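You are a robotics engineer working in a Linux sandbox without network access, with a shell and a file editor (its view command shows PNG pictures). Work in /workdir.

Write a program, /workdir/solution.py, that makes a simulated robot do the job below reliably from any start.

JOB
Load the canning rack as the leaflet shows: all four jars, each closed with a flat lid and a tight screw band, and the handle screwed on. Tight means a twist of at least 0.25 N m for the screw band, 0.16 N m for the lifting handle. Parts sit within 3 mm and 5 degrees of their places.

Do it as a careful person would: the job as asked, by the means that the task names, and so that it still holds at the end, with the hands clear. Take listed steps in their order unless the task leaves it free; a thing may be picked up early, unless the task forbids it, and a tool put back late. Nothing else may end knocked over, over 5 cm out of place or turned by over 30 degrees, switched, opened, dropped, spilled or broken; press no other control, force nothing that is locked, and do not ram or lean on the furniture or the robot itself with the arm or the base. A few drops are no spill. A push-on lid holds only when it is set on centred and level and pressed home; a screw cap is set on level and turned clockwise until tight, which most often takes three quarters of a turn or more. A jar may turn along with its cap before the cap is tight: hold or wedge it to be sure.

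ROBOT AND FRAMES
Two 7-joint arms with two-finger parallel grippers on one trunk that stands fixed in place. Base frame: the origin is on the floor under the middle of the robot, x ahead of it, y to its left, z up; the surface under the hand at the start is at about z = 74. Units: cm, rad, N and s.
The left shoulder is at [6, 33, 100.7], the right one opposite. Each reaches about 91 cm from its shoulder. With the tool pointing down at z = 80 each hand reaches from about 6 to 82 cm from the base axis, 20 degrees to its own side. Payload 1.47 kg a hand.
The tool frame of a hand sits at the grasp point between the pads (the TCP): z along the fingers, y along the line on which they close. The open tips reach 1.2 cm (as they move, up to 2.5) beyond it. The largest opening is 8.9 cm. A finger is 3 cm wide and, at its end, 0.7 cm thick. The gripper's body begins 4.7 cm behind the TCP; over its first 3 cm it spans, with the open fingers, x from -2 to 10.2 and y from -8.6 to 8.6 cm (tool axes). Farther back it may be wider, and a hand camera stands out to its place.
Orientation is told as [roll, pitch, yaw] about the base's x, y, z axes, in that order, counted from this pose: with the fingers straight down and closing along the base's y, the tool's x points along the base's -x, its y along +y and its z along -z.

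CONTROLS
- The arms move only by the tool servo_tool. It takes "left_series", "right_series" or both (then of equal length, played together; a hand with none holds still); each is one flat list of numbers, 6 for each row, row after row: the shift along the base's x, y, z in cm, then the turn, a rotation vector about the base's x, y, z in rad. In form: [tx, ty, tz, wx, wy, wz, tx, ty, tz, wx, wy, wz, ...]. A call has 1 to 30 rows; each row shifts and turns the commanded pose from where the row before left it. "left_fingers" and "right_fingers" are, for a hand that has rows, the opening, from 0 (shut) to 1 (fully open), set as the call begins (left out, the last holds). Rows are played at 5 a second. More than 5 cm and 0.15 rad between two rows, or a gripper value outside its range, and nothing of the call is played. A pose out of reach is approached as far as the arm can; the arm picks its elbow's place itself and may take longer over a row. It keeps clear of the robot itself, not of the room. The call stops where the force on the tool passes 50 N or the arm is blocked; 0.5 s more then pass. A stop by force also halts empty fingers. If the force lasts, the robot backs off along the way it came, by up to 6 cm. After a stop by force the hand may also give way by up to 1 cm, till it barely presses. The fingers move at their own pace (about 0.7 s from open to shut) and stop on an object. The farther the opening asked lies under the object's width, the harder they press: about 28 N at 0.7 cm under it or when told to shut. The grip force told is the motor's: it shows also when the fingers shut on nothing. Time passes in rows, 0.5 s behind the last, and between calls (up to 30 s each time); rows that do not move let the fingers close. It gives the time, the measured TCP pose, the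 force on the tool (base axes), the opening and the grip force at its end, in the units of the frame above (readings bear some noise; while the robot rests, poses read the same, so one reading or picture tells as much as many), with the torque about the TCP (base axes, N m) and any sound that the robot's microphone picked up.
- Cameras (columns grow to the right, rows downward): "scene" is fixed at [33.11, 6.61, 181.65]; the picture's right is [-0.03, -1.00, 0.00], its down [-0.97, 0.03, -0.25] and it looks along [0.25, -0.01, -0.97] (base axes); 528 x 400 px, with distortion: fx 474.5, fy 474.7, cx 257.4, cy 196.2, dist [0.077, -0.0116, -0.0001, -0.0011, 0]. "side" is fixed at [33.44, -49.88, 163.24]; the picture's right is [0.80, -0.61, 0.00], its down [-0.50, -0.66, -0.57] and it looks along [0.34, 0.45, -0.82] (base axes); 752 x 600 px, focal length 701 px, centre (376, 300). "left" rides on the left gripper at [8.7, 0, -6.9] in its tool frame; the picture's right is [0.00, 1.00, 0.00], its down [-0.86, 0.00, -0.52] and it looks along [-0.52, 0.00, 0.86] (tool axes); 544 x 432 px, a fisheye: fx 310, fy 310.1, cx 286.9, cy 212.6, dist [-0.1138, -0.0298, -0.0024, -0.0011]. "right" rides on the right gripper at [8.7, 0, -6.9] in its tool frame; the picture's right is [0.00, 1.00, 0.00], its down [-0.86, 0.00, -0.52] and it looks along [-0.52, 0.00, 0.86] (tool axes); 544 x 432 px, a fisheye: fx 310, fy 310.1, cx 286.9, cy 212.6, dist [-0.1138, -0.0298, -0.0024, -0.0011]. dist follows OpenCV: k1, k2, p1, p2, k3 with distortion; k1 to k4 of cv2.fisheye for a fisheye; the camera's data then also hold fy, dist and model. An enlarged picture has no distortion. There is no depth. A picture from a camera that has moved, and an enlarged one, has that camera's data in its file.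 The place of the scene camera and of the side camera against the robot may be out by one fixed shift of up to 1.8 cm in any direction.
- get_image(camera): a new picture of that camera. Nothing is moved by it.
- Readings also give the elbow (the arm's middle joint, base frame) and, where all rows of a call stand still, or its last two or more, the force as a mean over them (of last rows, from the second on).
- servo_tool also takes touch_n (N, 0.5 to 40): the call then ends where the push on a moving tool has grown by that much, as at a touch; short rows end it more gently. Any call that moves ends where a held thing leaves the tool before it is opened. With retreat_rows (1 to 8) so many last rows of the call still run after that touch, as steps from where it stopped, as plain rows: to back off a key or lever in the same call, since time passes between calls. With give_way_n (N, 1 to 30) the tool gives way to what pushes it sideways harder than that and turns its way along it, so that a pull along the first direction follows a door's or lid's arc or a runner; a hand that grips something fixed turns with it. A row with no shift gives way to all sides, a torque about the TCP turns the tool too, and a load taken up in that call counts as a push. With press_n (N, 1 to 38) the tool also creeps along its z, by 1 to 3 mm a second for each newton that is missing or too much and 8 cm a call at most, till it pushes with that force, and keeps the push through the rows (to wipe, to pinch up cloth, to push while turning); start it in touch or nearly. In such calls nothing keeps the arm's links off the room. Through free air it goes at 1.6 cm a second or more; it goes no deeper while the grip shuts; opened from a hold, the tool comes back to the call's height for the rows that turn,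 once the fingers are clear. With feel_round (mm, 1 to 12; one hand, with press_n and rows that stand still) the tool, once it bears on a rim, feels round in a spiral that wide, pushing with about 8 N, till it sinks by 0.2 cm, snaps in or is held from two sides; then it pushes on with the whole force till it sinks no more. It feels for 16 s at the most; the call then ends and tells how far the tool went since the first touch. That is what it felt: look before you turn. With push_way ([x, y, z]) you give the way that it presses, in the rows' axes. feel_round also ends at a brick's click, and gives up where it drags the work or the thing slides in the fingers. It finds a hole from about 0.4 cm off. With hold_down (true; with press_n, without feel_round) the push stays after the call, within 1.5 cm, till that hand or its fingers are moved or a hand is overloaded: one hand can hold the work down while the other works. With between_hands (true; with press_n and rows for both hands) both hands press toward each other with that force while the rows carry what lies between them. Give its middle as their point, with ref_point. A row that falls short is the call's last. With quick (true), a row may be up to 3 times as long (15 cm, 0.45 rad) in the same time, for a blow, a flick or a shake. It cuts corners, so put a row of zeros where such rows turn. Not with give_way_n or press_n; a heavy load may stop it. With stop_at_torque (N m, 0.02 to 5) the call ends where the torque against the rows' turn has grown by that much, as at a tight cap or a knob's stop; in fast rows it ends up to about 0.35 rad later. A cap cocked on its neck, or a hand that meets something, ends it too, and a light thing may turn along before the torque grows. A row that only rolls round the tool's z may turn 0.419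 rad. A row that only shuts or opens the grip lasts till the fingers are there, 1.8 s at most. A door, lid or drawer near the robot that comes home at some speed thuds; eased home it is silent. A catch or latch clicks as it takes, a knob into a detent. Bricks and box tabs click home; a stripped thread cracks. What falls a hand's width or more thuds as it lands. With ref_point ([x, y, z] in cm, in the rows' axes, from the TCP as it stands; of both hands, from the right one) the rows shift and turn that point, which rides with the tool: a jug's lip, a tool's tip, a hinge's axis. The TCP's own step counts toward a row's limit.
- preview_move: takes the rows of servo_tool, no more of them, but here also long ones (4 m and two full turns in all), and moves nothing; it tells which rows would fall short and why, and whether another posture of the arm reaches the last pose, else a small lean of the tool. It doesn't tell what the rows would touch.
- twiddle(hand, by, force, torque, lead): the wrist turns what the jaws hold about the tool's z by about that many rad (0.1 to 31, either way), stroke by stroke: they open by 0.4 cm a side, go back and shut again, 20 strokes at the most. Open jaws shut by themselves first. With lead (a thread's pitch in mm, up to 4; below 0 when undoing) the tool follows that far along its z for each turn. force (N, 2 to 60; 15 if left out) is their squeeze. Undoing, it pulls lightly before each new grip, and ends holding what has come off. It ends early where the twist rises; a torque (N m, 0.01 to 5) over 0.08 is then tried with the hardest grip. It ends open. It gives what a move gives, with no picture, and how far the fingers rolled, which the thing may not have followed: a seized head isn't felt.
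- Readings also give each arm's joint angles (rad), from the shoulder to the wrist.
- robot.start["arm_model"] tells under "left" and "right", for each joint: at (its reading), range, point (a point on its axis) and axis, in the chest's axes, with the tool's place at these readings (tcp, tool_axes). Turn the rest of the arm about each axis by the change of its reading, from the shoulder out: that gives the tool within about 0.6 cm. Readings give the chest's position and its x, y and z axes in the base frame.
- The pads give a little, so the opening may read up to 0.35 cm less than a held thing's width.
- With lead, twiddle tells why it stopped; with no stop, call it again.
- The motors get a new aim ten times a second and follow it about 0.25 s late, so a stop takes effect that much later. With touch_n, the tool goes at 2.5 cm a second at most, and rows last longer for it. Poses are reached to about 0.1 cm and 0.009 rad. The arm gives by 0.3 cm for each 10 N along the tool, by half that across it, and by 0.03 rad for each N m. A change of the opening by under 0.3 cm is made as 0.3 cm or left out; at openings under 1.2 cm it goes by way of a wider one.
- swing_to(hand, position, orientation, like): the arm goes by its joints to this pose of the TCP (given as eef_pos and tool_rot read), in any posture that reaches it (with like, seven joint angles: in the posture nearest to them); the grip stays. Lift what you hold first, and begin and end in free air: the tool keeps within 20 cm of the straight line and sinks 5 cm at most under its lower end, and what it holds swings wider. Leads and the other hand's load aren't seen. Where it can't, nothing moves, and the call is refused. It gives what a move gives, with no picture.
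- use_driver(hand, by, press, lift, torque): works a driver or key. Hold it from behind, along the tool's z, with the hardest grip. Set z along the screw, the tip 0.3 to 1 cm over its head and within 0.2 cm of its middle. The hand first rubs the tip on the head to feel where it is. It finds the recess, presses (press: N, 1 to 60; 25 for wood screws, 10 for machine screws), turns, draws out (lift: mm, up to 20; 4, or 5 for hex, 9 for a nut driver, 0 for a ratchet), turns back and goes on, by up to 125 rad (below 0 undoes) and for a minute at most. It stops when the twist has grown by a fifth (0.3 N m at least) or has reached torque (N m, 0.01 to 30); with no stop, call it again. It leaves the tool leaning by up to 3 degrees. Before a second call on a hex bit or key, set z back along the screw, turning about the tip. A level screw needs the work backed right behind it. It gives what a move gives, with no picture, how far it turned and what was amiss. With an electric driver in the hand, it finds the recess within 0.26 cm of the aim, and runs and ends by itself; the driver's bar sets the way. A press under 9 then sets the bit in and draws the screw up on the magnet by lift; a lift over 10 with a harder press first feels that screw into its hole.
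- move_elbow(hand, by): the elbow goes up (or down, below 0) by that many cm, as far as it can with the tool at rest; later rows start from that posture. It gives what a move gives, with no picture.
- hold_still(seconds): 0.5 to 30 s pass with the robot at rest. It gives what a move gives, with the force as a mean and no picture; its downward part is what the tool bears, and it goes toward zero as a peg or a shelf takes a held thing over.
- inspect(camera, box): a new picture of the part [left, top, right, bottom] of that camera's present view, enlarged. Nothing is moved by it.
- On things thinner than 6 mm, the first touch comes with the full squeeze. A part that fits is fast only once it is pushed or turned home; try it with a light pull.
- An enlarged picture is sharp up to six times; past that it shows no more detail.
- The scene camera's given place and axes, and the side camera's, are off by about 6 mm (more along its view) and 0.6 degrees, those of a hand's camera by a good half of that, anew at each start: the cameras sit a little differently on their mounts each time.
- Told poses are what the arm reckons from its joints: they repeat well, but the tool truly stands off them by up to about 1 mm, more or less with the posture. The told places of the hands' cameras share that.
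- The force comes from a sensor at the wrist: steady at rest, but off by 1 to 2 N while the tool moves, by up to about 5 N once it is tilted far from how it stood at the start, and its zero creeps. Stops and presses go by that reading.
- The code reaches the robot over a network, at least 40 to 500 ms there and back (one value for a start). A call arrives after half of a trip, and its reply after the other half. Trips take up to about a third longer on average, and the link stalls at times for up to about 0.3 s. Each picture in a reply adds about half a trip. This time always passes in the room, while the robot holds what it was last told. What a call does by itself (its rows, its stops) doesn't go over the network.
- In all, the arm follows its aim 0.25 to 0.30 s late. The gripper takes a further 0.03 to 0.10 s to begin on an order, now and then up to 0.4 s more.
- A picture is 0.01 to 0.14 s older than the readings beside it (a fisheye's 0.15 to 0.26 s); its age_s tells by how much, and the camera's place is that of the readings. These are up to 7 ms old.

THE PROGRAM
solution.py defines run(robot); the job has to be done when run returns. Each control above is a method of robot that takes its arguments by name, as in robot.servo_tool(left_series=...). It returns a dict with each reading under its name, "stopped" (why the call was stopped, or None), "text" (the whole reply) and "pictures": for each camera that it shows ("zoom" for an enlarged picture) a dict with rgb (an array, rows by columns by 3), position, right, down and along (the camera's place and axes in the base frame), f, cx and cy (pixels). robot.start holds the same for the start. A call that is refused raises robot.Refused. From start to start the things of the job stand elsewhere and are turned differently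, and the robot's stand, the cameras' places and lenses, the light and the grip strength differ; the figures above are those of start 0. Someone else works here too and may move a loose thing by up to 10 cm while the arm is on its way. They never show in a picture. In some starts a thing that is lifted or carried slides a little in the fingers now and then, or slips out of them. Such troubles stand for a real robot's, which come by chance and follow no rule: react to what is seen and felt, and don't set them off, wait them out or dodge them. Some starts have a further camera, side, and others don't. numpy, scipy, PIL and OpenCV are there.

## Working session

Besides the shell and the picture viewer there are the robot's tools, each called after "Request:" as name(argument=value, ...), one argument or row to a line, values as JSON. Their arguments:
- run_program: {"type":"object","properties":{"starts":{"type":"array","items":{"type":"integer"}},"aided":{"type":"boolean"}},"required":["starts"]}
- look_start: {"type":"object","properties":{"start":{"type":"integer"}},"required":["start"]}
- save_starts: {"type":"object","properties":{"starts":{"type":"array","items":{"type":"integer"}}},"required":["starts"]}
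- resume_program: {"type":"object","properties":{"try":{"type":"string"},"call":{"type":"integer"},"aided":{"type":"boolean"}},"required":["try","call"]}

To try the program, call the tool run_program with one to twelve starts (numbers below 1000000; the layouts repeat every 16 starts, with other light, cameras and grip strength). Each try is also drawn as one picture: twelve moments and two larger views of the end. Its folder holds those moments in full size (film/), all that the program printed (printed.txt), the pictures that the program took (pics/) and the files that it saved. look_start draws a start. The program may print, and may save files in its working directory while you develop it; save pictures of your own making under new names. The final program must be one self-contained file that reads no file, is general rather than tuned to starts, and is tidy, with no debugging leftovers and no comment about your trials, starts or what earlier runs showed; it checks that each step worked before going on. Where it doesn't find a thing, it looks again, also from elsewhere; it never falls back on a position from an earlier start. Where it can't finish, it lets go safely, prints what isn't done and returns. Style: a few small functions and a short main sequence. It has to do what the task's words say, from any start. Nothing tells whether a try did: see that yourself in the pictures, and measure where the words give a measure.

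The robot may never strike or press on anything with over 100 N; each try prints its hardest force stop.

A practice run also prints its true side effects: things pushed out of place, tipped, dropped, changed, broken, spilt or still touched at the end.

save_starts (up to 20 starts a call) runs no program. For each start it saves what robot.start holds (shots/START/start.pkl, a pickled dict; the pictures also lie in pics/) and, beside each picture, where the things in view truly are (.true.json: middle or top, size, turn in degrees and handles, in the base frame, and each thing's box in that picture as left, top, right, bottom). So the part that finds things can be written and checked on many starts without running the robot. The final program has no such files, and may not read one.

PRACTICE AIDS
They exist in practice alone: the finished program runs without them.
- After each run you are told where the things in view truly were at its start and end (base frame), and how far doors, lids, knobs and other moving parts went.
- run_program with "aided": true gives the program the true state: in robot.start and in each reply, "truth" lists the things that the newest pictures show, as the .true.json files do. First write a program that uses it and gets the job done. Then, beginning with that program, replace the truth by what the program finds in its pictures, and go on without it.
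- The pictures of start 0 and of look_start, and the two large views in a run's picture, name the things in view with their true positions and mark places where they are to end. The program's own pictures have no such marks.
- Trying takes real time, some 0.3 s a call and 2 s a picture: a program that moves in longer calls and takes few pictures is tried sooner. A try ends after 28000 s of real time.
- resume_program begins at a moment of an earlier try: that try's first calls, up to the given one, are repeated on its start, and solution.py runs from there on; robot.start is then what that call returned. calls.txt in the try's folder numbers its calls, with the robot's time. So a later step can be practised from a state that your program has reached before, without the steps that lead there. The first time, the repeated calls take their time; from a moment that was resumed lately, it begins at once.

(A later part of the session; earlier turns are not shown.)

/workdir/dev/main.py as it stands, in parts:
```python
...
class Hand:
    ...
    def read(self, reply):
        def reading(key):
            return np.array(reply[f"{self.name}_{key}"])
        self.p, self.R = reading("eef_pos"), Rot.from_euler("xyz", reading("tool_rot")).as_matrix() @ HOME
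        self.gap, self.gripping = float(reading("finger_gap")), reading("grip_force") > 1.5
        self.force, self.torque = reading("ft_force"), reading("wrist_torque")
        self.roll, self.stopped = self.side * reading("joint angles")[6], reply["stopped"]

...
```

View /workdir/runs/047_start121/film.png

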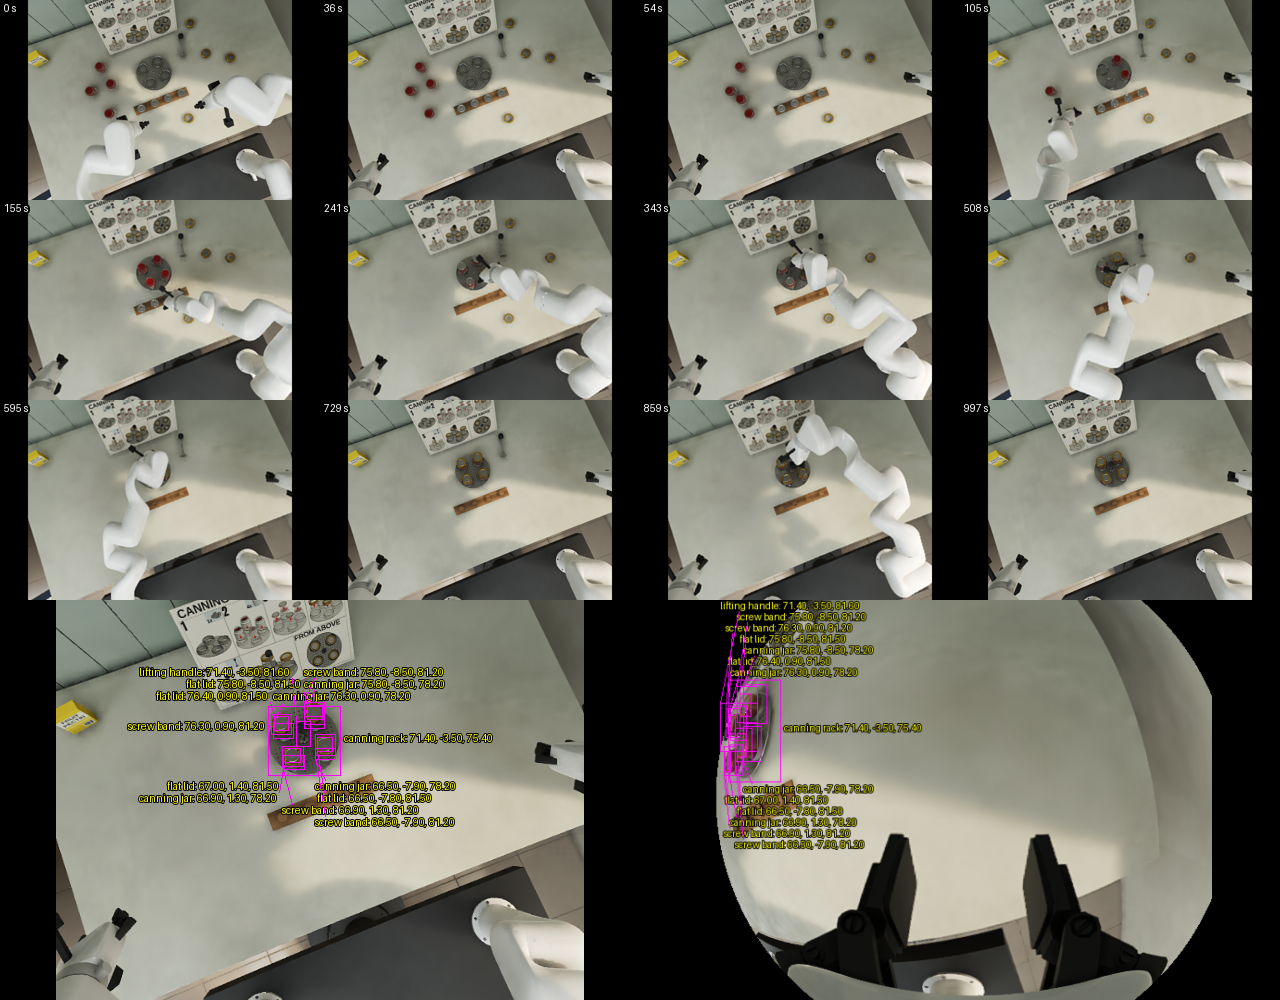

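```bash
cd /workdir; for s in 102:374 105:433 117:371; do r=${s%:*}; n=${s#*:}; echo "== $r"; awk -v n=$n '{m=($1=="."||$1=="="||$1==">>"||$1=="!!")?$2:($1=="pic"?$3:0); if(m>=n-8 && m<=n+3) print}' runs/047_start$r/trace.txt | cut -c1-230; done; cat dev/realdrops.py
```

```text
== 102
      . 366 swing r [] [ 42.01 -47.98 106.01] [-0.    0.45  2.84] F [0.1 0.3 0.2] T [ 0.02  0.03 -0.01] 2.96 0.0 
  = 366 lift  HANDLE [ 79.24 -41.69  75.6 ] 6.122 -> [ 61.95 -42.03  77.04] 
      . 367 servo r ['right_fingers'] [ 57.12 -41.39  97.02] [0.   0.45 2.98] F [0.1 0.4 0.2] T [-0.01  0.03 -0.02] 8.87 0.0 
      pic 70 368 right
  = 368 find   HANDLE [ 61.95 -42.03  74.  ] -> None 
>> 368 lift  HANDLE [ 61.32 -43.47  75.6 ] 4.562
      . 369 swing r [] [ 58.05 -45.19  96.01] [-0.   -0.45  1.42] F [-0.2 -0.3 -0.3] T [ 0.08 -0.02  0.  ] 8.87 0.0 
      . 370 servo r ['right_fingers'] [ 60.9  -45.8   89.91] [ 0.01 -0.45  1.43] F [-0.1 -0.7 -0.4] T [ 0.12 -0.01  0.  ] 3.19 0.0 
      . 371 servo r [] [ 60.97 -45.83  83.25] [ 0.   -0.45  1.42] F [-0.5 -0.5 -0.1] T [ 0.08 -0.07 -0.02] 3.19 0.1 
      . 372 servo r ['touch_n'] [ 61.01 -45.88  77.29] [ 0.   -0.45  1.42] F [-0.3 -0.3  0.1] T [ 0.05 -0.04 -0.02] 3.19 0.1 
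      . 373 servo r ['right_fingers'] [ 60.99 -45.88  77.26] [-0.01 -0.46  1.42] F [-0.3 -0.2 -0.1] T [ 0.   -0.04 -0.02] 0.96 27.2 
  = 373 free_spot  [ 60.99 -45.88  77.26] right left -> [ 62. -14.  74.] 
      . 374 servo r [] [ 58.19 -45.21  87.56] [-0.01 -0.46  1.42] F [-0.4 -0.1  0.3] T [ 0.01 -0.04 -0.03] 0.0 21.6 stopped in row 5 (right hand): the held thing left the tool;
   !! 374 servo_tool stopped in row 5 (right hand): the held thing left the tool; the commanded pose is now the measured one
  = 374 stand_up  right HANDLE [ 62.21 -37.64  75.8 ] -> None 
      . 375 servo r ['right_fingers'] [ 58.12 -45.24  90.53] [-0.01 -0.46  1.42] F [-0.2 -0.4 -0.2] T [ 0.08 -0.01 -0.01] 2.99 0.1 
      . 376 servo r [] [ 52.34 -43.81  99.03] [-0.01 -0.46  1.42] F [-0.1 -0.8  0.2] T [ 0.11 -0.03  0.01] 2.99 0.1 
      . 377 swing r [] [ 41.97 -48.06 106.01] [0.   0.45 2.84] F [-0.1  0.6  0.4] T [-0.02  0.03 -0.03] 2.99 0.2 
  = 377 lift  HANDLE [ 61.32 -43.47  75.6 ] 4.562 -> [ 58.19 -45.21  87.56] 
== 105
      pic 76 425 scene
  = 425 search  HANDLE  -> [[ 77.77 -25.24  75.6 ] [ 78.62 -24.1   74.  ] [44.4  55.19 74.  ]] 
      . 426 servo r ['right_fingers'] [ 73.01 -25.67  97.03] [ 0.    0.45 -3.04] F [-0.2  0.4 -1. ] T [-0.03 -0.08  0.  ] 8.9 0.1 
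      pic 77 427 right
  = 427 find   HANDLE [ 77.77 -25.24  74.  ] -> None 
>> 427 lift  HANDLE [ 78.04 -24.78  75.6 ] 6.002
      . 428 swing r [] [ 73.43 -24.71  95.98] [-0.06  0.14  2.86] F [-0.3  0.2 -1.2] T [-0.02 -0.06  0.01] 8.9 0.0 
      . 429 servo r ['right_fingers'] [ 76.45 -24.5   89.99] [-0.06  0.14  2.85] F [-0.2  0.2 -1.1] T [-0.02 -0.07  0.01] 3.17 0.0 
      . 430 servo r [] [ 76.4  -24.33  83.11] [-0.06  0.14  2.85] F [-0.4  0.2 -0.8] T [-0.01 -0.06  0.01] 3.17 0.1 
      . 431 servo r ['touch_n'] [ 76.42 -24.29  77.2 ] [-0.06  0.14  2.85] F [-0.7  0.1 -0.7] T [ 0.   -0.11  0.01] 3.17 0.0 
      . 432 servo r ['right_fingers'] [ 76.42 -24.28  77.2 ] [-0.06  0.14  2.85] F [-0.6  0.4 -0.8] T [-0.01 -0.11  0.02] 0.96 28.0 
  = 432 free_spot  [ 76.42 -24.28  77.2 ] right right -> [ 62. -32.  74.] 
      . 433 servo r [] [ 67.7  -28.93  81.18] [-0.06  0.14  2.09] F [-0.3  0.4 -0.9] T [-0.06 -0.05  0.01] 0.0 22.4 stopped in row 9 (right hand): the held thing left the tool;
   !! 433 servo_tool stopped in row 9 (right hand): the held thing left the tool; the commanded pose is now the measured one
  = 433 lay_across  right HANDLE 6.002 -> None 
      . 434 servo r ['right_fingers'] [ 67.66 -28.91  84.14] [-0.06  0.14  2.09] F [-0.5  0.  -0.9] T [-0.01 -0.08  0.02] 3.01 0.0 
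      . 435 servo r [] [ 61.67 -29.3   99.1 ] [-0.06  0.14  2.09] F [-0.7 -0.1 -1.1] T [ 0.   -0.11  0.03] 3.01 0.1 
      . 436 swing r [] [ 42.03 -48.02 106.  ] [0.   0.45 2.84] F [-0.1  0.3 -1. ] T [-0.05 -0.06  0.  ] 3.01 0.0 
  = 436 lift  HANDLE [ 78.04 -24.78  75.6 ] 6.002 -> [ 67.7  -28.93  81.18] 
== 117
      . 363 swing r [] [ 41.99 -47.97 106.02] [-0.    0.45  2.84] F [0.3 0.4 0. ] T [-0.06  0.04 -0.06] 3.0 0.1 
  = 363 lift  HANDLE [ 80.6  -45.46  75.6 ] 8.042 -> [ 62.11 -42.01  77.56] 
      . 364 servo r ['right_fingers'] [ 57.35 -41.24  96.95] [0.01 0.45 2.98] F [0.1 0.3 0.9] T [-0.04  0.06 -0.04] 8.88 0.1 
      pic 69 365 right
  = 365 find   HANDLE [ 62.11 -42.01  74.  ] -> None 
>> 365 lift  HANDLE [ 63.1  -43.87  75.6 ] 7.702
      . 366 swing r [] [ 60.46 -41.06  95.97] [-0.   -0.45 -1.72] F [0.1 0.6 1. ] T [-0.02 -0.01 -0.04] 8.88 0.0 
      . 367 servo r ['right_fingers'] [ 63.5  -41.55  90.04] [ 0.01 -0.45 -1.73] F [ 0.2  0.7 -0.1] T [-0.11  0.03 -0.04] 3.17 0.1 
      . 368 servo r [] [ 63.43 -41.5   83.16] [-0.01 -0.45 -1.72] F [-0.1  0.5 -0.1] T [-0.09 -0.02 -0.02] 3.17 0.0 
      . 369 servo r ['touch_n'] [ 63.46 -41.49  77.15] [ 0.   -0.45 -1.72] F [-0.1  0.4  0.4] T [-0.04 -0.01 -0.02] 3.17 0.1 
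      . 370 servo r ['right_fingers'] [ 63.46 -41.48  77.17] [ 0.   -0.45 -1.72] F [0.6 0.6 0.4] T [-0.08  0.04 -0.03] 0.99 28.0 
  = 370 free_spot  [ 63.46 -41.48  77.17] right right -> [ 64. -42.  74.] 
      . 371 servo r [] [ 61.19 -41.2   87.01] [ 0.01 -0.45 -1.73] F [-0.2  0.6  0.5] T [-0.05 -0.02 -0.02] 0.0 22.2 stopped in row 4 (right hand): the held thing left the tool;
   !! 371 servo_tool stopped in row 4 (right hand): the held thing left the tool; the commanded pose is now the measured one
  = 371 stand_up  right HANDLE [ 62.21 -49.7   75.8 ] -> None 
      . 372 servo r ['right_fingers'] [ 61.23 -41.18  89.97] [ 0.01 -0.45 -1.72] F [0.1 0.3 0. ] T [-0.05  0.01 -0.04] 3.0 0.1 
      . 373 servo r [] [ 55.28 -40.31  99.05] [ 0.01 -0.45 -1.72] F [0.  0.4 0.2] T [-0.06  0.   -0.03] 3.0 0.1 
      . 374 swing r [] [ 41.94 -48.01 106.04] [0.   0.45 2.84] F [-0.1  0.6  0.2] T [-0.08  0.01 -0.05] 3.0 0.1 
  = 374 lift  HANDLE [ 63.1  -43.87  75.6 ] 7.702 -> [ 61.19 -41.2   87.01] 
import sys,pickle,re,glob,numpy as np
for d in sorted(sum([glob.glob(f'runs/{a}') for a in sys.argv[1:]],[])):
    try: T=open(f'{d}/trace.txt').read().split('\n')
    except Exception: continue
    ev=[(i,l) for i,l in enumerate(T) if '!!' in l and 'left the tool' in l]
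    if not ev: continue
    L=[p for p in pickle.load(open(f'{d}/log.pkl','rb')) if p['truth']]
    for i,l in ev:
        n=int(l.split()[1]); what=[x for x in T[:i] if x.startswith('>>') and 'install' in x][-1].split()[3]
        nm={'JAR':'canning jar','HANDLE':'lifting handle','LID':'flat lid','BAND':'screw band'}[what]
        pos=np.array(re.search(r'\] \[(.*?)\]',[x for x in T[:i] if x.startswith('      .')][-1]).group(1).split(),float)
        nxt=[x.split()[2] for x in T[i:i+4] if x.startswith('  =')][:1]
        after=[t for p in L if p['n']>n for t in p['truth'] if t['name']==nm and np.hypot(*(np.array(t['centre'][:2])-pos[:2]))<(9 if what=='JAR' else 40)][:1]
        rk=[t for p in L if p['n']<n for t in p['truth'] if t['name']=='canning rack'][-1]['centre']
        print(d[5:],what,nxt,pos,'rack dist %.0f'%np.hypot(*(pos[:2]-rk[:2])),'->',[(t['centre'],t['tilt'],round(float(np.hypot(*(np.array(t['centre'][:2])-rk[:2]))))) for t in after])
```

```bash
cd /workdir; cat dev/lidstat.py | head -30; cat > dev/endstat.py <<'E'
import sys,glob,ast,pickle,numpy as np
A=[]
for d in sorted(sum([glob.glob(f'runs/{a}') for a in sys.argv[1:]],[])):
    L=open(d+'/trace.txt').read().split('\n')
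    E=[ast.literal_eval(l[4:]) for l in L if l.startswith('END')]
    g=lambda n:[np.array(t['centre'][:2]) for t in E if t['name']==n]
    rk=[t for t in E if t['name']=='canning rack'][0]; c=np.array(rk['centre'][:2]); y=np.radians(rk['yaw'])
    cups=[c+6.63*np.array([np.cos(y+np.pi/4+k*np.pi/2),np.sin(y+np.pi/4+k*np.pi/2)]) for k in range(4)]
    for q in cups:
        n=lambda name:min(g(name),key=lambda p:np.linalg.norm(p-q))
        j,l=n('canning jar'),n('flat lid')
        A.append(np.r_[j-q,l-j,l-q])
A=np.array(A); print(len(A)); print(E[0])
for k,n in enumerate(('jar-cup','lid-jar','lid-cup')):
    v=A[:,2*k:2*k+2]; r=np.linalg.norm(v,axis=1)
    print(n,'mean',v.mean(0).round(3),'sd',v.std(0).round(3),'pct',np.percentile(r,[50,75,90,97,100]).round(2))
E
python3 dev/endstat.py '044_*' '047_*'
```

```text
import sys,glob,re,pickle,numpy as np
np.set_printoptions(precision=2,suppress=True,linewidth=200)
rows=[]
for d in sorted(sum([glob.glob(f'runs/{a}_*') for a in sys.argv[1:]],[])):
    try: L=pickle.load(open(d+'/log.pkl','rb'))
    except Exception: continue
    T=open(d+'/trace.txt').read().split('\n')
    byn={p['n']:p for p in L}
    for i,l in enumerate(T):
        m=re.match(r'  = (\d+) seat  (\w+) LID (\d) \[(.*?)\] (\S+) -> True',l)
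        if not m: continue
        n=int(m.group(1)); a=byn.get(n-2); b=byn.get(n+3)
        if a is None or b is None or not a['truth']: continue
        low=T[i-1]; v=re.findall(r'\[([-\d. ]+)\]',low); p=np.array(v[0].split(),float); rot=np.array(v[1].split(),float); F=np.array(v[2].split(),float)
        held=max([t for t in a['truth'] if t['name']=='flat lid'],key=lambda t:t['centre'][2])
        lid=min([t for t in b['truth'] if t['name']=='flat lid'],key=lambda t:np.linalg.norm(np.array(t['centre'][:2])-p[:2]))
        jar=min([t for t in b['truth'] if t['name']=='canning jar'],key=lambda t:np.linalg.norm(np.array(t['centre'][:2])-p[:2]))
        off=(np.array(lid['centre'])-jar['centre']); h=rot[2]+np.pi
        o=np.array([off[0]*np.cos(h)+off[1]*np.sin(h),-off[0]*np.sin(h)+off[1]*np.cos(h)])
        rows.append((np.hypot(*o),d[5:],n,o,lid['tilt'],lid['centre'][2],held['tilt'],m.group(4),m.group(5),p[2],low.split(']')[-1][:12]))
rows.sort(key=lambda r:-r[0])
print(len(rows),np.percentile([r[0] for r in rows],[50,75,90,95,99]), np.mean([r[3] for r in rows],0), np.percentile([r[6] for r in rows],[50,75,90,95,99,100]))
for r in rows[:22]: print('%.2f'%r[0],*r[1:])
96
{'name': 'canning rack', 'centre': [70.0, 13.5, 75.4], 'size': [20.4, 20.4, 2.9], 'yaw': 151.0, 'tilt': 0, 'foot_top_z': [74.0, 76.9]}
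jar-cup mean [-0.01  0.01] sd [0.076 0.07 ] pct [0.1  0.12 0.15 0.19 0.2 ]
lid-jar mean [0.049 0.012] sd [0.058 0.074] pct [0.1  0.14 0.14 0.14 0.14]
lid-cup mean [0.039 0.023] sd [0.095 0.098] pct [0.11 0.17 0.23 0.27 0.32]
```

```bash
cd /workdir; cp dev/main.py dev/main_047.py; cp dev/main.py solution.py; grep -n -i "truth\|open(\|pickle\|debug\|trial" solution.py; python3 -m pyflakes solution.py 2>&1 | head; awk 'length>120' solution.py | wc -l
```

```text
485:    def in_the_open(self, p):
557:        return [p for p in places if self.in_the_open(p)]
564:        return [rod for rod in lying_handles(view, centre, half) if self.in_the_open(rod[0])] if part is HANDLE else []
584:        if self.in_the_open(guess):
587:                      if self.in_the_open(p) and all(apart(p, other) > 2.5 for other in others)]
749:            standing = self.find(view, part, place) if self.in_the_open(place) else None
python3.13: No module named pyflakes
0
```

Request:
run_program(
  starts=[208,209,210,211,212,213,214,215,216,217,218,219],
)

```text
start 208: the program ran to its end; ended at 950 s after 478 calls; force stops 0; side effects: none; picture: runs/048_start208/film.png
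truly, at the start (base frame, cm): canning rack middle [69.5, 8.1, 75.4], turned 105.0 degrees; canning jar middle [70.3, 33.3, 77.3], turned -16.0 degrees; flat lid middle [52.0, 17.0, 76.2], turned -90.0 degrees; canning jar middle [66.4, 25.3, 77.3], turned -177.0 degrees; flat lid middle [52.0, 9.0, 76.2], turned -90.0 degrees; canning jar middle [79.8, 46.5, 77.3], turned 151.0 degrees; flat lid middle [52.0, 1.0, 76.2], turned -90.0 degrees; canning jar middle [86.8, 34.0, 77.3], turned 166.0 degrees; flat lid middle [52.0, -7.0, 76.2], turned -90.0 degrees; screw band middle [61.1, -14.5, 74.7], turned -176.0 degrees; screw band middle [80.7, -21.1, 74.7], turned -177.0 degrees; screw band middle [42.1, -3.6, 74.7], turned 98.0 degrees; screw band middle [51.7, -17.6, 74.7], turned 9.0 degrees; lifting handle middle [63.0, -36.6, 75.7], turned 157.0 degrees; lid stand middle [52.0, 5.0, 75.0], turned -90.0 degrees
truly, at the end (base frame, cm): canning rack middle [70.5, 8.2, 75.4], turned 99.0 degrees; canning jar middle [75.9, 4.4, 78.2], turned -64.0 degrees; flat lid middle [65.0, 12.0, 81.5], turned -131.0 degrees; canning jar middle [66.6, 2.8, 78.2], turned 91.0 degrees; flat lid middle [76.0, 4.4, 81.5], turned -96.0 degrees; canning jar middle [74.3, 13.6, 78.2], turned 89.0 degrees; flat lid middle [66.6, 2.8, 81.5], turned -122.0 degrees; canning jar middle [65.0, 12.1, 78.2], turned 106.0 degrees; flat lid middle [74.3, 13.7, 81.5], turned -103.0 degrees; screw band middle [66.6, 2.8, 81.2], turned 59.0 degrees; screw band middle [75.9, 4.4, 81.2], turned 77.0 degrees; screw band middle [65.0, 12.1, 81.2], turned -14.0 degrees; screw band middle [74.3, 13.6, 81.2], turned -94.0 degrees; lifting handle middle [70.5, 8.2, 81.6], turned -150.0 degrees

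start 209: the program ran to its end; ended at 1218 s after 565 calls; force stops 0; side effects: none; picture: runs/048_start209/film.png
truly, at the start (base frame, cm): canning rack middle [71.7, -4.6, 75.4], turned 100.0 degrees; canning jar middle [60.3, 12.9, 77.3], turned -52.0 degrees; flat lid middle [51.5, 3.6, 76.2], turned -95.0 degrees; canning jar middle [72.8, 34.1, 77.3], turned -32.0 degrees; flat lid middle [50.8, -4.4, 76.2], turned -95.0 degrees; canning jar middle [60.9, 25.0, 77.3], turned 80.0 degrees; flat lid middle [50.0, -12.3, 76.2], turned -95.0 degrees; canning jar middle [81.0, 12.5, 77.3], turned 159.0 degrees; flat lid middle [49.3, -20.3, 76.2], turned -95.0 degrees; screw band middle [61.6, -25.6, 74.7], turned 8.0 degrees; screw band middle [60.9, -36.5, 74.7], turned -91.0 degrees; screw band middle [76.2, -25.4, 74.7], turned 98.0 degrees; screw band middle [78.9, -38.1, 74.7], turned -98.0 degrees; lifting handle middle [63.9, -41.7, 75.7], turned 55.0 degrees; lid stand middle [50.4, -8.4, 75.0], turned -95.0 degrees
truly, at the end (base frame, cm): canning rack middle [73.7, -4.4, 75.4], turned 88.0 degrees; canning jar middle [68.8, -8.8, 78.2], turned -123.0 degrees; flat lid middle [69.3, 0.4, 81.5], turned -176.0 degrees; canning jar middle [78.5, 0.2, 78.2], turned -123.0 degrees; flat lid middle [78.1, -9.3, 81.5], turned -147.0 degrees; canning jar middle [69.2, 0.4, 78.2], turned -18.0 degrees; flat lid middle [68.8, -8.7, 81.5], turned -166.0 degrees; canning jar middle [78.1, -9.2, 78.2], turned 101.0 degrees; flat lid middle [78.5, 0.2, 81.5], turned -134.0 degrees; screw band middle [68.8, -8.8, 81.2], turned -129.0 degrees; screw band middle [69.2, 0.4, 81.2], turned 139.0 degrees; screw band middle [78.1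, -9.2, 81.2], turned -27.0 degrees; screw band middle [78.5, 0.2, 81.2], turned 125.0 degrees; lifting handle middle [73.7, -4.4, 81.6], turned -145.0 degrees

start 210: the program ran to its end; ended at 978 s after 489 calls; force stops 0; side effects: none; picture: runs/048_start210/film.png
truly, at the start (base frame, cm): canning rack middle [70.7, 2.4, 75.4], turned 174.0 degrees; canning jar middle [88.1, 30.2, 77.3], turned 174.0 degrees; flat lid middle [51.3, 19.0, 76.2], turned -91.0 degrees; canning jar middle [62.2, 18.6, 77.3], turned -87.0 degrees; flat lid middle [51.1, 11.0, 76.2], turned -91.0 degrees; canning jar middle [78.3, 26.1, 77.3], turned -52.0 degrees; flat lid middle [50.9, 3.0, 76.2], turned -91.0 degrees; canning jar middle [55.8, 28.1, 77.3], turned -81.0 degrees; flat lid middle [50.7, -5.0, 76.2], turned -91.0 degrees; screw band middle [76.5, -22.7, 74.7], turned 87.0 degrees; screw band middle [66.0, -23.8, 74.7], turned 171.0 degrees; screw band middle [59.6, -13.8, 74.7], turned -177.0 degrees; screw band middle [55.2, -40.7, 74.7], turned -48.0 degrees; lifting handle middle [45.3, -20.2, 75.7], turned -160.0 degrees; lid stand middle [51.0, 7.0, 75.0], turned -91.0 degrees
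truly, at the end (base frame, cm): canning rack middle [71.1, 2.4, 75.4], turned 172.0 degrees; canning jar middle [76.3, 6.3, 78.2], turned 114.0 degrees; flat lid middle [67.2, 7.7, 81.5], turned -130.0 degrees; canning jar middle [75.1, -3.0, 78.2], turned -128.0 degrees; flat lid middle [76.4, 6.4, 81.5], turned -126.0 degrees; canning jar middle [65.8, -1.6, 78.2], turned -130.0 degrees; flat lid middle [65.9, -1.6, 81.5], turned -154.0 degrees; canning jar middle [67.1, 7.7, 78.2], turned -128.0 degrees; flat lid middle [75.2, -3.0, 81.5], turned -123.0 degrees; screw band middle [76.3, 6.3, 81.2], turned -29.0 degrees; screw band middle [65.8, -1.6, 81.2], turned 41.0 degrees; screw band middle [75.1, -3.0, 81.2], turned 59.0 degrees; screw band middle [67.1, 7.7, 81.2], turned -130.0 degrees; lifting handle middle [71.1, 2.4, 81.6], turned -147.0 degrees

start 211: the program ran to its end; ended at 887 s after 463 calls; force stops 0; side effects: none; picture: runs/048_start211/film.png
truly, at the start (base frame, cm): canning rack middle [67.7, 5.4, 75.4], turned 4.0 degrees; canning jar middle [37.5, -6.3, 77.3], turned -167.0 degrees; flat lid middle [48.3, 12.1, 76.2], turned -90.0 degrees; canning jar middle [69.1, 23.8, 77.3], turned -21.0 degrees; flat lid middle [48.3, 4.1, 76.2], turned -90.0 degrees; canning jar middle [80.8, 27.8, 77.3], turned -42.0 degrees; flat lid middle [48.3, -3.9, 76.2], turned -90.0 degrees; canning jar middle [56.8, 21.3, 77.3], turned 169.0 degrees; flat lid middle [48.3, -11.9, 76.2], turned -90.0 degrees; screw band middle [90.3, -35.4, 74.7], turned 18.0 degrees; screw band middle [51.8, -21.3, 74.7], turned 97.0 degrees; screw band middle [71.9, -18.2, 74.7], turned 98.0 degrees; screw band middle [74.4, -26.7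, 74.7], turned 70.0 degrees; lifting handle middle [59.4, -38.7, 75.7], turned 3.0 degrees; lid stand middle [48.3, 0.1, 75.0], turned -90.0 degrees
truly, at the end (base frame, cm): canning rack middle [67.6, 5.4, 75.4], turned 4.0 degrees; canning jar middle [62.5, 9.7, 78.2], turned 177.0 degrees; flat lid middle [72.0, 10.5, 81.5], turned -118.0 degrees; canning jar middle [72.7, 1.2, 78.2], turned -140.0 degrees; flat lid middle [72.8, 1.2, 81.5], turned 175.0 degrees; canning jar middle [71.9, 10.5, 78.2], turned -96.0 degrees; flat lid middle [63.3, 0.3, 81.5], turned -120.0 degrees; canning jar middle [63.3, 0.3, 78.2], turned 111.0 degrees; flat lid middle [62.6, 9.7, 81.5], turned -111.0 degrees; screw band middle [62.5, 9.7, 81.2], turned -86.0 degrees; screw band middle [63.3, 0.3, 81.2], turned -25.0 degrees; screw band middle [72.7, 1.2, 81.2], turned -59.0 degrees; screw band middle [71.9, 10.5, 81.2], turned -41.0 degrees; lifting handle middle [67.6, 5.4, 81.6], turned -138.0 degrees

start 212: the program ran to its end; ended at 1171 s after 518 calls; force stops 0; side effects: none; picture: runs/048_start212/film.png
truly, at the start (base frame, cm): canning rack middle [73.3, -14.2, 75.4], turned -92.0 degrees; canning jar middle [73.2, 2.3, 77.3], turned 119.0 degrees; flat lid middle [51.7, 5.3, 76.2], turned -108.0 degrees; canning jar middle [61.5, 30.6, 77.3], turned 140.0 degrees; flat lid middle [49.2, -2.3, 76.2], turned -108.0 degrees; canning jar middle [63.5, 11.5, 77.3], turned 137.0 degrees; flat lid middle [46.7, -9.9, 76.2], turned -108.0 degrees; canning jar middle [46.0, 15.9, 77.3], turned 52.0 degrees; flat lid middle [44.2, -17.5, 76.2], turned -108.0 degrees; screw band middle [58.4, -46.5, 74.7], turned 15.0 degrees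; screw band middle [64.1, -31.8, 74.7], turned -16.0 degrees; screw band middle [74.0, -29.9, 74.7], turned -85.0 degrees; screw band middle [89.7, -40.0, 74.7], turned 28.0 degrees; lifting handle middle [46.7, -35.9, 75.7], turned -46.0 degrees; lid stand middle [48.0, -6.1, 75.0], turned -108.0 degrees
truly, at the end (base frame, cm): canning rack middle [73.0, -12.9, 75.4], turned -97.0 degrees; canning jar middle [77.1, -18.1, 78.2], turned -14.0 degrees; flat lid middle [69.0, -7.6, 81.5], turned 144.0 degrees; canning jar middle [69.0, -7.6, 78.2], turned 21.0 degrees; flat lid middle [78.2, -8.7, 81.5], turned 173.0 degrees; canning jar middle [67.8, -17.0, 78.2], turned 74.0 degrees; flat lid middle [77.2, -18.1, 81.5], turned 118.0 degrees; canning jar middle [78.2, -8.8, 78.2], turned -40.0 degrees; flat lid middle [67.9, -16.9, 81.5], turned -155.0 degrees; screw band middle [69.0, -7.6, 81.2], turned -132.0 degrees; screw band middle [67.8, -17.0, 81.2], turned -136.0 degrees; screw band middle [77.1, -18.1, 81.2], turned 69.0 degrees; screw band middle [78.2, -8.8, 81.2], turned -103.0 degrees; lifting handle middle [73.0, -12.9, 81.6], turned -161.0 degrees

start 213: the program ran to its end; ended at 1026 s after 477 calls; force stops 0; side effects: none; picture: runs/048_start213/film.png
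truly, at the start (base frame, cm): canning rack middle [70.4, -6.7, 75.4], turned -2.0 degrees; canning jar middle [60.3, 16.3, 77.3], turned 67.0 degrees; flat lid middle [49.9, 6.7, 76.2], turned -90.0 degrees; canning jar middle [65.0, 29.3, 77.3], turned 100.0 degrees; flat lid middle [50.0, -1.3, 76.2], turned -90.0 degrees; canning jar middle [39.3, -5.8, 77.3], turned 139.0 degrees; flat lid middle [50.0, -9.3, 76.2], turned -90.0 degrees; canning jar middle [75.1, 17.2, 77.3], turned -9.0 degrees; flat lid middle [50.0, -17.3, 76.2], turned -90.0 degrees; screw band middle [55.8, -36.1, 74.7], turned 65.0 degrees; screw band middle [66.3, -31.4, 74.7], turned -62.0 degrees; screw band middle [79.4, -28.9, 74.7], turned 76.0 degrees; screw band middle [55.2, -27.1, 74.7], turned 150.0 degrees; lifting handle middle [80.4, -44.7, 75.7], turned 102.0 degrees; lid stand middle [50.0, -5.3, 75.0], turned -90.0 degrees
truly, at the end (base frame, cm): canning rack middle [71.4, -5.0, 75.4], turned -8.0 degrees; canning jar middle [76.8, -1.0, 78.2], turned 4.0 degrees; flat lid middle [67.6, 0.5, 81.5], turned -169.0 degrees; canning jar middle [67.5, 0.4, 78.2], turned 7.0 degrees; flat lid middle [76.8, -0.9, 81.5], turned -146.0 degrees; canning jar middle [66.1, -9.0, 78.2], turned 72.0 degrees; flat lid middle [75.5, -10.2, 81.5], turned -161.0 degrees; canning jar middle [75.4, -10.2, 78.2], turned -84.0 degrees; flat lid middle [66.2, -8.9, 81.5], turned -131.0 degrees; screw band middle [67.5, 0.4, 81.2], turned -64.0 degrees; screw band middle [76.8, -1.0, 81.2], turned 178.0 degrees; screw band middle [75.4, -10.2, 81.2], turned -64.0 degrees; screw band middle [66.1, -9.0, 81.2], turned -10.0 degrees; lifting handle middle [71.4, -5.0, 81.6], turned -137.0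 degrees

start 214: the program ran to its end; ended at 1071 s after 521 calls; force stops 0; side effects: none; picture: runs/048_start214/film.png
truly, at the start (base frame, cm): canning rack middle [68.7, 4.6, 75.4], turned 12.0 degrees; canning jar middle [44.0, 3.6, 77.3], turned 152.0 degrees; flat lid middle [52.0, 12.0, 76.2], turned -90.0 degrees; canning jar middle [69.6, 28.2, 77.3], turned -75.0 degrees; flat lid middle [52.0, 4.0, 76.2], turned -90.0 degrees; canning jar middle [84.3, 28.5, 77.3], turned 62.0 degrees; flat lid middle [52.0, -4.0, 76.2], turned -90.0 degrees; canning jar middle [59.9, 25.2, 77.3], turned -123.0 degrees; flat lid middle [52.0, -12.0, 76.2], turned -90.0 degrees; screw band middle [69.9, -23.5, 74.7], turned 162.0 degrees; screw band middle [61.6, -39.6, 74.7], turned -120.0 degrees; screw band middle [68.8, -12.1, 74.7], turned -89.0 degrees; screw band middle [85.4, -34.2, 74.7], turned 178.0 degrees; lifting handle middle [79.8, -41.6, 75.7], turned -9.0 degrees; lid stand middle [52.0, 0.0, 75.0], turned -90.0 degrees
truly, at the end (base frame, cm): canning rack middle [68.8, 4.5, 75.4], turned 12.0 degrees; canning jar middle [65.2, -1.1, 78.2], turned 94.0 degrees; flat lid middle [72.5, 10.0, 81.5], turned -127.0 degrees; canning jar middle [63.3, 8.0, 78.2], turned -67.0 degrees; flat lid middle [74.6, 1.0, 81.5], turned -102.0 degrees; canning jar middle [72.5, 10.0, 78.2], turned 3.0 degrees; flat lid middle [65.2, -1.0, 81.5], turned -138.0 degrees; canning jar middle [74.5, 1.0, 78.2], turned -172.0 degrees; flat lid middle [63.3, 8.0, 81.5], turned -102.0 degrees; screw band middle [65.2, -1.1, 81.2], turned 42.0 degrees; screw band middle [63.3, 8.0, 81.2], turned 152.0 degrees; screw band middle [74.5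, 1.0, 81.2], turned 152.0 degrees; screw band middle [72.5, 10.0, 81.2], turned 71.0 degrees; lifting handle middle [68.8, 4.5, 81.6], turned -123.0 degrees

start 215: the program ran to its end; ended at 978 s after 513 calls; force stops 0; side effects: none; picture: runs/048_start215/film.png
truly, at the start (base frame, cm): canning rack middle [70.9, 4.4, 75.4], turned 176.0 degrees; canning jar middle [42.0, 18.9, 77.3], turned -108.0 degrees; flat lid middle [55.0, 8.4, 76.2], turned -95.0 degrees; canning jar middle [78.0, 31.0, 77.3], turned -52.0 degrees; flat lid middle [54.3, 0.4, 76.2], turned -95.0 degrees; canning jar middle [54.8, 20.8, 77.3], turned -174.0 degrees; flat lid middle [53.6, -7.6, 76.2], turned -95.0 degrees; canning jar middle [65.8, 26.7, 77.3], turned 51.0 degrees; flat lid middle [52.8, -15.5, 76.2], turned -95.0 degrees; screw band middle [70.8, -27.8, 74.7], turned -154.0 degrees; screw band middle [55.5, -26.4, 74.7], turned 24.0 degrees; screw band middle [74.9, -16.3, 74.7], turned -102.0 degrees; screw band middle [91.2, -36.8, 74.7], turned 163.0 degrees; lifting handle middle [53.2, -39.1, 75.7], turned 40.0 degrees; lid stand middle [53.9, -3.6, 75.0], turned -95.0 degrees
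truly, at the end (base frame, cm): canning rack middle [71.9, 4.3, 75.4], turned 166.0 degrees; canning jar middle [66.3, 0.9, 78.2], turned -172.0 degrees; flat lid middle [66.4, 0.9, 81.5], turned -152.0 degrees; canning jar middle [77.7, 7.8, 78.2], turned -112.0 degrees; flat lid middle [75.3, -1.5, 81.5], turned -155.0 degrees; canning jar middle [75.3, -1.4, 78.2], turned 111.0 degrees; flat lid middle [77.8, 7.8, 81.5], turned -117.0 degrees; canning jar middle [68.4, 10.0, 78.2], turned -20.0 degrees; flat lid middle [68.5, 9.9, 81.5], turned -115.0 degrees; screw band middle [66.3, 0.9, 81.2], turned 87.0 degrees; screw band middle [77.7, 7.8, 81.2], turned -73.0 degrees; screw band middle [75.3, -1.4, 81.2], turned 120.0 degrees; screw band middle [68.4, 10.0, 81.2], turned 68.0 degrees; lifting handle middle [71.9, 4.3, 81.6], turned -150.0 degrees

start 216: the program ran to its end; ended at 1096 s after 494 calls; force stops 0; side effects: none; picture: runs/048_start216/film.png
truly, at the start (base frame, cm): canning rack middle [69.6, -6.1, 75.4], turned -82.0 degrees; canning jar middle [65.8, 10.8, 77.3], turned 148.0 degrees; flat lid middle [52.5, -2.7, 76.2], turned -92.0 degrees; canning jar middle [56.1, 23.0, 77.3], turned -11.0 degrees; flat lid middle [52.2, -10.7, 76.2], turned -92.0 degrees; canning jar middle [86.2, 20.6, 77.3], turned -97.0 degrees; flat lid middle [51.9, -18.7, 76.2], turned -92.0 degrees; canning jar middle [76.0, 18.3, 77.3], turned -29.0 degrees; flat lid middle [51.6, -26.7, 76.2], turned -92.0 degrees; screw band middle [76.4, -23.5, 74.7], turned 144.0 degrees; screw band middle [87.1, -41.2, 74.7], turned 59.0 degrees; screw band middle [42.6, -8.0, 74.7], turned 75.0 degrees; screw band middle [59.0,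 -35.3, 74.7], turned 86.0 degrees; lifting handle middle [67.7, -27.8, 75.7], turned -104.0 degrees; lid stand middle [52.0, -14.7, 75.0], turned -92.0 degrees
truly, at the end (base frame, cm): canning rack middle [70.1, -6.0, 75.4], turned -85.0 degrees; canning jar middle [74.3, -0.8, 78.2], turned 86.0 degrees; flat lid middle [75.3, -10.2, 81.5], turned 150.0 degrees; canning jar middle [64.9, -1.8, 78.2], turned -73.0 degrees; flat lid middle [65.9, -11.1, 81.5], turned -152.0 degrees; canning jar middle [75.2, -10.2, 78.2], turned 133.0 degrees; flat lid middle [64.9, -1.7, 81.5], turned -122.0 degrees; canning jar middle [65.9, -11.1, 78.2], turned -94.0 degrees; flat lid middle [74.2, -0.7, 81.5], turned -110.0 degrees; screw band middle [65.9, -11.1, 81.2], turned 18.0 degrees; screw band middle [74.3, -0.8, 81.2], turned -39.0 degrees; screw band middle [64.9, -1.8, 81.2], turned -72.0 degrees; screw band middle [75.2, -10.2, 81.2], turned -105.0 degrees; lifting handle middle [70.1, -6.0, 81.6], turned -173.0 degrees

start 217: the program ran to its end; ended at 1043 s after 495 calls; force stops 0; side effects: none; picture: runs/048_start217/film.png
truly, at the start (base frame, cm): canning rack middle [69.5, -3.9, 75.4], turned -173.0 degrees; canning jar middle [71.9, 32.4, 77.3], turned 129.0 degrees; flat lid middle [52.9, 10.0, 76.2], turned -90.0 degrees; canning jar middle [82.8, 23.0, 77.3], turned 154.0 degrees; flat lid middle [52.9, 2.0, 76.2], turned -90.0 degrees; canning jar middle [71.5, 20.7, 77.3], turned 118.0 degrees; flat lid middle [52.8, -6.0, 76.2], turned -90.0 degrees; canning jar middle [56.5, 26.9, 77.3], turned 93.0 degrees; flat lid middle [52.8, -14.0, 76.2], turned -90.0 degrees; screw band middle [38.2, -12.6, 74.7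], turned -7.0 degrees; screw band middle [61.5, -47.9, 74.7], turned -166.0 degrees; screw band middle [89.3, -34.7, 74.7], turned -29.0 degrees; screw band middle [69.1, -36.2, 74.7], turned -32.0 degrees; lifting handle middle [78.6, -25.0, 75.7], turned -15.0 degrees; lid stand middle [52.9, -2.0, 75.0], turned -90.0 degrees
truly, at the end (base frame, cm): canning rack middle [70.6, -3.6, 75.4], turned -179.0 degrees; canning jar middle [75.1, 1.3, 78.2], turned 82.0 degrees; flat lid middle [75.1, 1.4, 81.5], turned -112.0 degrees; canning jar middle [75.4, -8.1, 78.2], turned 17.0 degrees; flat lid middle [65.8, 1.0, 81.5], turned -144.0 degrees; canning jar middle [66.0, -8.4, 78.2], turned 36.0 degrees; flat lid middle [66.1, -8.3, 81.5], turned -161.0 degrees; canning jar middle [65.7, 1.0, 78.2], turned 14.0 degrees; flat lid middle [75.5, -8.1, 81.5], turned 146.0 degrees; screw band middle [65.7, 1.0, 81.2], turned -127.0 degrees; screw band middle [75.1, 1.3, 81.2], turned 118.0 degrees; screw band middle [75.4, -8.1, 81.2], turned 139.0 degrees; screw band middle [66.0, -8.4, 81.2], turned -167.0 degrees; lifting handle middle [70.6, -3.6, 81.6], turned -140.0 degrees

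start 218: the program ran to its end; ended at 1012 s after 526 calls; force stops 0; side effects: none; picture: runs/048_start218/film.png
truly, at the start (base frame, cm): canning rack middle [69.5, 13.6, 75.4], turned 157.0 degrees; canning jar middle [42.9, 20.3, 77.3], turned 97.0 degrees; flat lid middle [51.6, 21.7, 76.2], turned -91.0 degrees; canning jar middle [74.3, 32.1, 77.3], turned 110.0 degrees; flat lid middle [51.4, 13.7, 76.2], turned -91.0 degrees; canning jar middle [60.4, 32.0, 77.3], turned 83.0 degrees; flat lid middle [51.3, 5.7, 76.2], turned -91.0 degrees; canning jar middle [82.9, 37.9, 77.3], turned 20.0 degrees; flat lid middle [51.1, -2.2, 76.2], turned -91.0 degrees; screw band middle [81.8, -32.5, 74.7], turned 28.0 degrees; screw band middle [52.9, -13.1, 74.7], turned -4.0 degrees; screw band middle [68.9, -37.2, 74.7], turned 100.0 degrees; screw band middle [56.8, -33.8, 74.7], turned -83.0 degrees; lifting handle middle [67.8, -17.9, 75.7], turned 59.0 degrees; lid stand middle [51.4, 9.7, 75.0], turned -91.0 degrees
truly, at the end (base frame, cm): canning rack middle [69.2, 13.7, 75.4], turned 153.0 degrees; canning jar middle [67.2, 20.0, 78.2], turned 55.0 degrees; flat lid middle [75.7, 15.7, 81.5], turned -152.0 degrees; canning jar middle [71.3, 7.4, 78.2], turned 55.0 degrees; flat lid middle [63.0, 11.6, 81.5], turned -109.0 degrees; canning jar middle [63.0, 11.6, 78.2], turned 33.0 degrees; flat lid middle [71.4, 7.4, 81.5], turned -113.0 degrees; canning jar middle [75.6, 15.7, 78.2], turned -60.0 degrees; flat lid middle [67.2, 20.0, 81.5], turned -118.0 degrees; screw band middle [75.6, 15.7, 81.2], turned -97.0 degrees; screw band middle [71.3, 7.4, 81.2], turned -111.0 degrees; screw band middle [67.2, 20.0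, 81.2], turned -3.0 degrees; screw band middle [63.0, 11.6, 81.2], turned -171.0 degrees; lifting handle middle [69.2, 13.7, 81.6], turned -112.0 degrees

start 219: the program ran to its end; ended at 965 s after 470 calls; force stops 0; side effects: none; picture: runs/048_start219/film.png
truly, at the start (base frame, cm): canning rack middle [72.6, -9.9, 75.4], turned 122.0 degrees; canning jar middle [39.9, -6.4, 77.3], turned -171.0 degrees; flat lid middle [48.3, 3.9, 76.2], turned -89.0 degrees; canning jar middle [55.1, 13.8, 77.3], turned 161.0 degrees; flat lid middle [48.5, -4.1, 76.2], turned -89.0 degrees; canning jar middle [68.5, 13.3, 77.3], turned -168.0 degrees; flat lid middle [48.7, -12.1, 76.2], turned -89.0 degrees; canning jar middle [80.3, 12.8, 77.3], turned -125.0 degrees; flat lid middle [48.8, -20.1, 76.2], turned -89.0 degrees; screw band middle [61.8, -29.7, 74.7], turned -11.0 degrees; screw band middle [66.7, -37.7, 74.7], turned -165.0 degrees; screw band middle [73.7, -48.6, 74.7], turned 84.0 degrees; screw band middle [80.4, -36.8, 74.7], turned -2.0 degrees; lifting handle middle [39.8, -34.6, 75.7], turned 53.0 degrees; lid stand middle [48.6, -8.1, 75.0], turned -89.0 degrees
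truly, at the end (base frame, cm): canning rack middle [72.7, -9.7, 75.4], turned 120.0 degrees; canning jar middle [71.1, -16.2, 78.2], turned 112.0 degrees; flat lid middle [66.3, -8.1, 81.5], turned -157.0 degrees; canning jar middle [66.2, -8.1, 78.2], turned 90.0 degrees; flat lid middle [74.4, -3.2, 81.5], turned 148.0 degrees; canning jar middle [79.1, -11.3, 78.2], turned 158.0 degrees; flat lid middle [79.1, -11.2, 81.5], turned -124.0 degrees; canning jar middle [74.3, -3.2, 78.2], turned 112.0 degrees; flat lid middle [71.1, -16.1, 81.5], turned -140.0 degrees; screw band middle [71.1, -16.2, 81.2], turned -151.0 degrees; screw band middle [74.3, -3.2, 81.2], turned 14.0 degrees; screw band middle [66.2, -8.1, 81.2], turned -27.0 degrees; screw band middle [79.1, -11.3, 81.2], turned -93.0 degrees; lifting handle middle [72.7, -9.7, 81.6], turned -151.0 degrees
```

```bash
cd /workdir; ls runs/048_start208; for d in runs/048_*; do echo "$d printed: [$(cat $d/printed.txt)]"; done; head -c 1500 runs/048_start208/calls.txt; echo; tail -n 30 runs/048_start208/calls.txt | cut -c1-250; ls runs/048_start208/film runs/048_start208/pics | head -40
```

```text
calls.txt
film
film.png
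pics
printed.txt
solution.py
runs/048_start208 printed: []
runs/048_start209 printed: []
runs/048_start210 printed: []
runs/048_start211 printed: []
runs/048_start212 printed: []
runs/048_start213 printed: []
runs/048_start214 printed: []
runs/048_start215 printed: []
runs/048_start216 printed: []
runs/048_start217 printed: []
runs/048_start218 printed: []
runs/048_start219 printed: []
1 3.6 s swing_to
2 7.2 s swing_to
3 7.3 s get_image
4 10.9 s servo_tool
5 10.9 s get_image
6 13.4 s servo_tool
7 13.5 s get_image
8 15.9 s servo_tool
9 16.0 s get_image
10 18.5 s servo_tool
11 21.4 s swing_to
12 25.4 s servo_tool
13 25.5 s get_image
14 28.0 s servo_tool
15 28.0 s get_image
16 30.5 s servo_tool
17 30.6 s get_image
18 33.0 s servo_tool
19 35.6 s swing_to
20 35.7 s get_image
21 36.5 s get_image
22 37.0 s get_image
23 40.7 s servo_tool
24 40.8 s get_image
25 42.1 s servo_tool
26 44.9 s servo_tool
27 46.5 s servo_tool
28 49.5 s servo_tool
29 49.6 s get_image
30 50.8 s servo_tool
31 54.6 s servo_tool
32 56.4 s servo_tool
33 58.1 s servo_tool
34 58.1 s get_image
35 61.0 s servo_tool
36 61.1 s get_image
37 62.4 s servo_tool
38 65.2 s servo_tool
39 67.0 s servo_tool
40 70.4 s servo_tool
41 70.5 s get_image
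42 71.7 s servo_tool
43 73.8 s servo_tool
44 92.4 s servo_tool
45 95.1 s servo_tool
46 96.7 s servo_tool
47 96.8 s get_image
48 99.7 s servo_tool
49 99.8 s get_image
50 101.1 s servo_tool
51 103.9 s servo_tool
52 105.5 s servo_tool
53 109.1 s servo_tool
54 109.2 s get_image
55 110.4 s servo_tool
56 112.6 s servo_tool
57 130.9 s servo_tool
58 133.1 s servo_tool
59 134.7 s servo_tool
60 134.8 s get_image
61 137.9 s servo_tool
62 138.0 s get_image
63 139.3 s servo_tool
64 142.1 s servo_tool
65 143.8 s servo_tool
66 147.7 s servo_tool
67 147.7 s get_image
68 149.0 s servo_tool
69 152.9 s servo_tool
70 154.7 s servo_tool
71 156.5 s servo_tool
72 156.6 s get_image
73 159.
449 897.3 s get_image
450 898.8 s servo_tool
451 901.2 s servo_tool
452 902.6 s servo_tool
453 907.6 s servo_tool
454 909.4 s servo_tool
455 914.2 s servo_tool
456 914.3 s get_image
457 915.7 s servo_tool
458 918.1 s servo_tool
459 919.7 s servo_tool
460 921.0 s servo_tool
461 923.0 s servo_tool
462 926.0 s servo_tool
463 927.2 s servo_tool
464 928.7 s servo_tool
465 928.7 s get_image
466 930.1 s servo_tool
467 932.6 s servo_tool
468 933.8 s servo_tool
469 936.4 s servo_tool
470 937.8 s servo_tool
471 939.2 s servo_tool
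472 940.7 s servo_tool
473 942.9 s servo_tool
474 945.1 s servo_tool
475 946.6 s servo_tool
476 946.6 s get_image
477 948.5 s servo_tool
478 950.4 s swing_to
runs/048_start208/film:
00_0s.png
01_30s.png
02_50s.png
03_100s.png
04_156s.png
05_222s.png
06_351s.png
07_487s.png
08_636s.png
09_730s.png
10_854s.png
11_950s.png

runs/048_start208/pics:
000_left.json
000_left.png
000_right.json
000_right.png
000_scene.json
000_scene.png
000_side.json
000_side.png
004_scene.json
004_scene.png
006_left.json
006_left.png
009_left.json
009_left.png
011_left.json
011_left.png
017_right.json
017_right.png
019_right.json
019_right.png
022_right.json
022_right.png
026_scene.json
026_scene.png
027_scene.json
```

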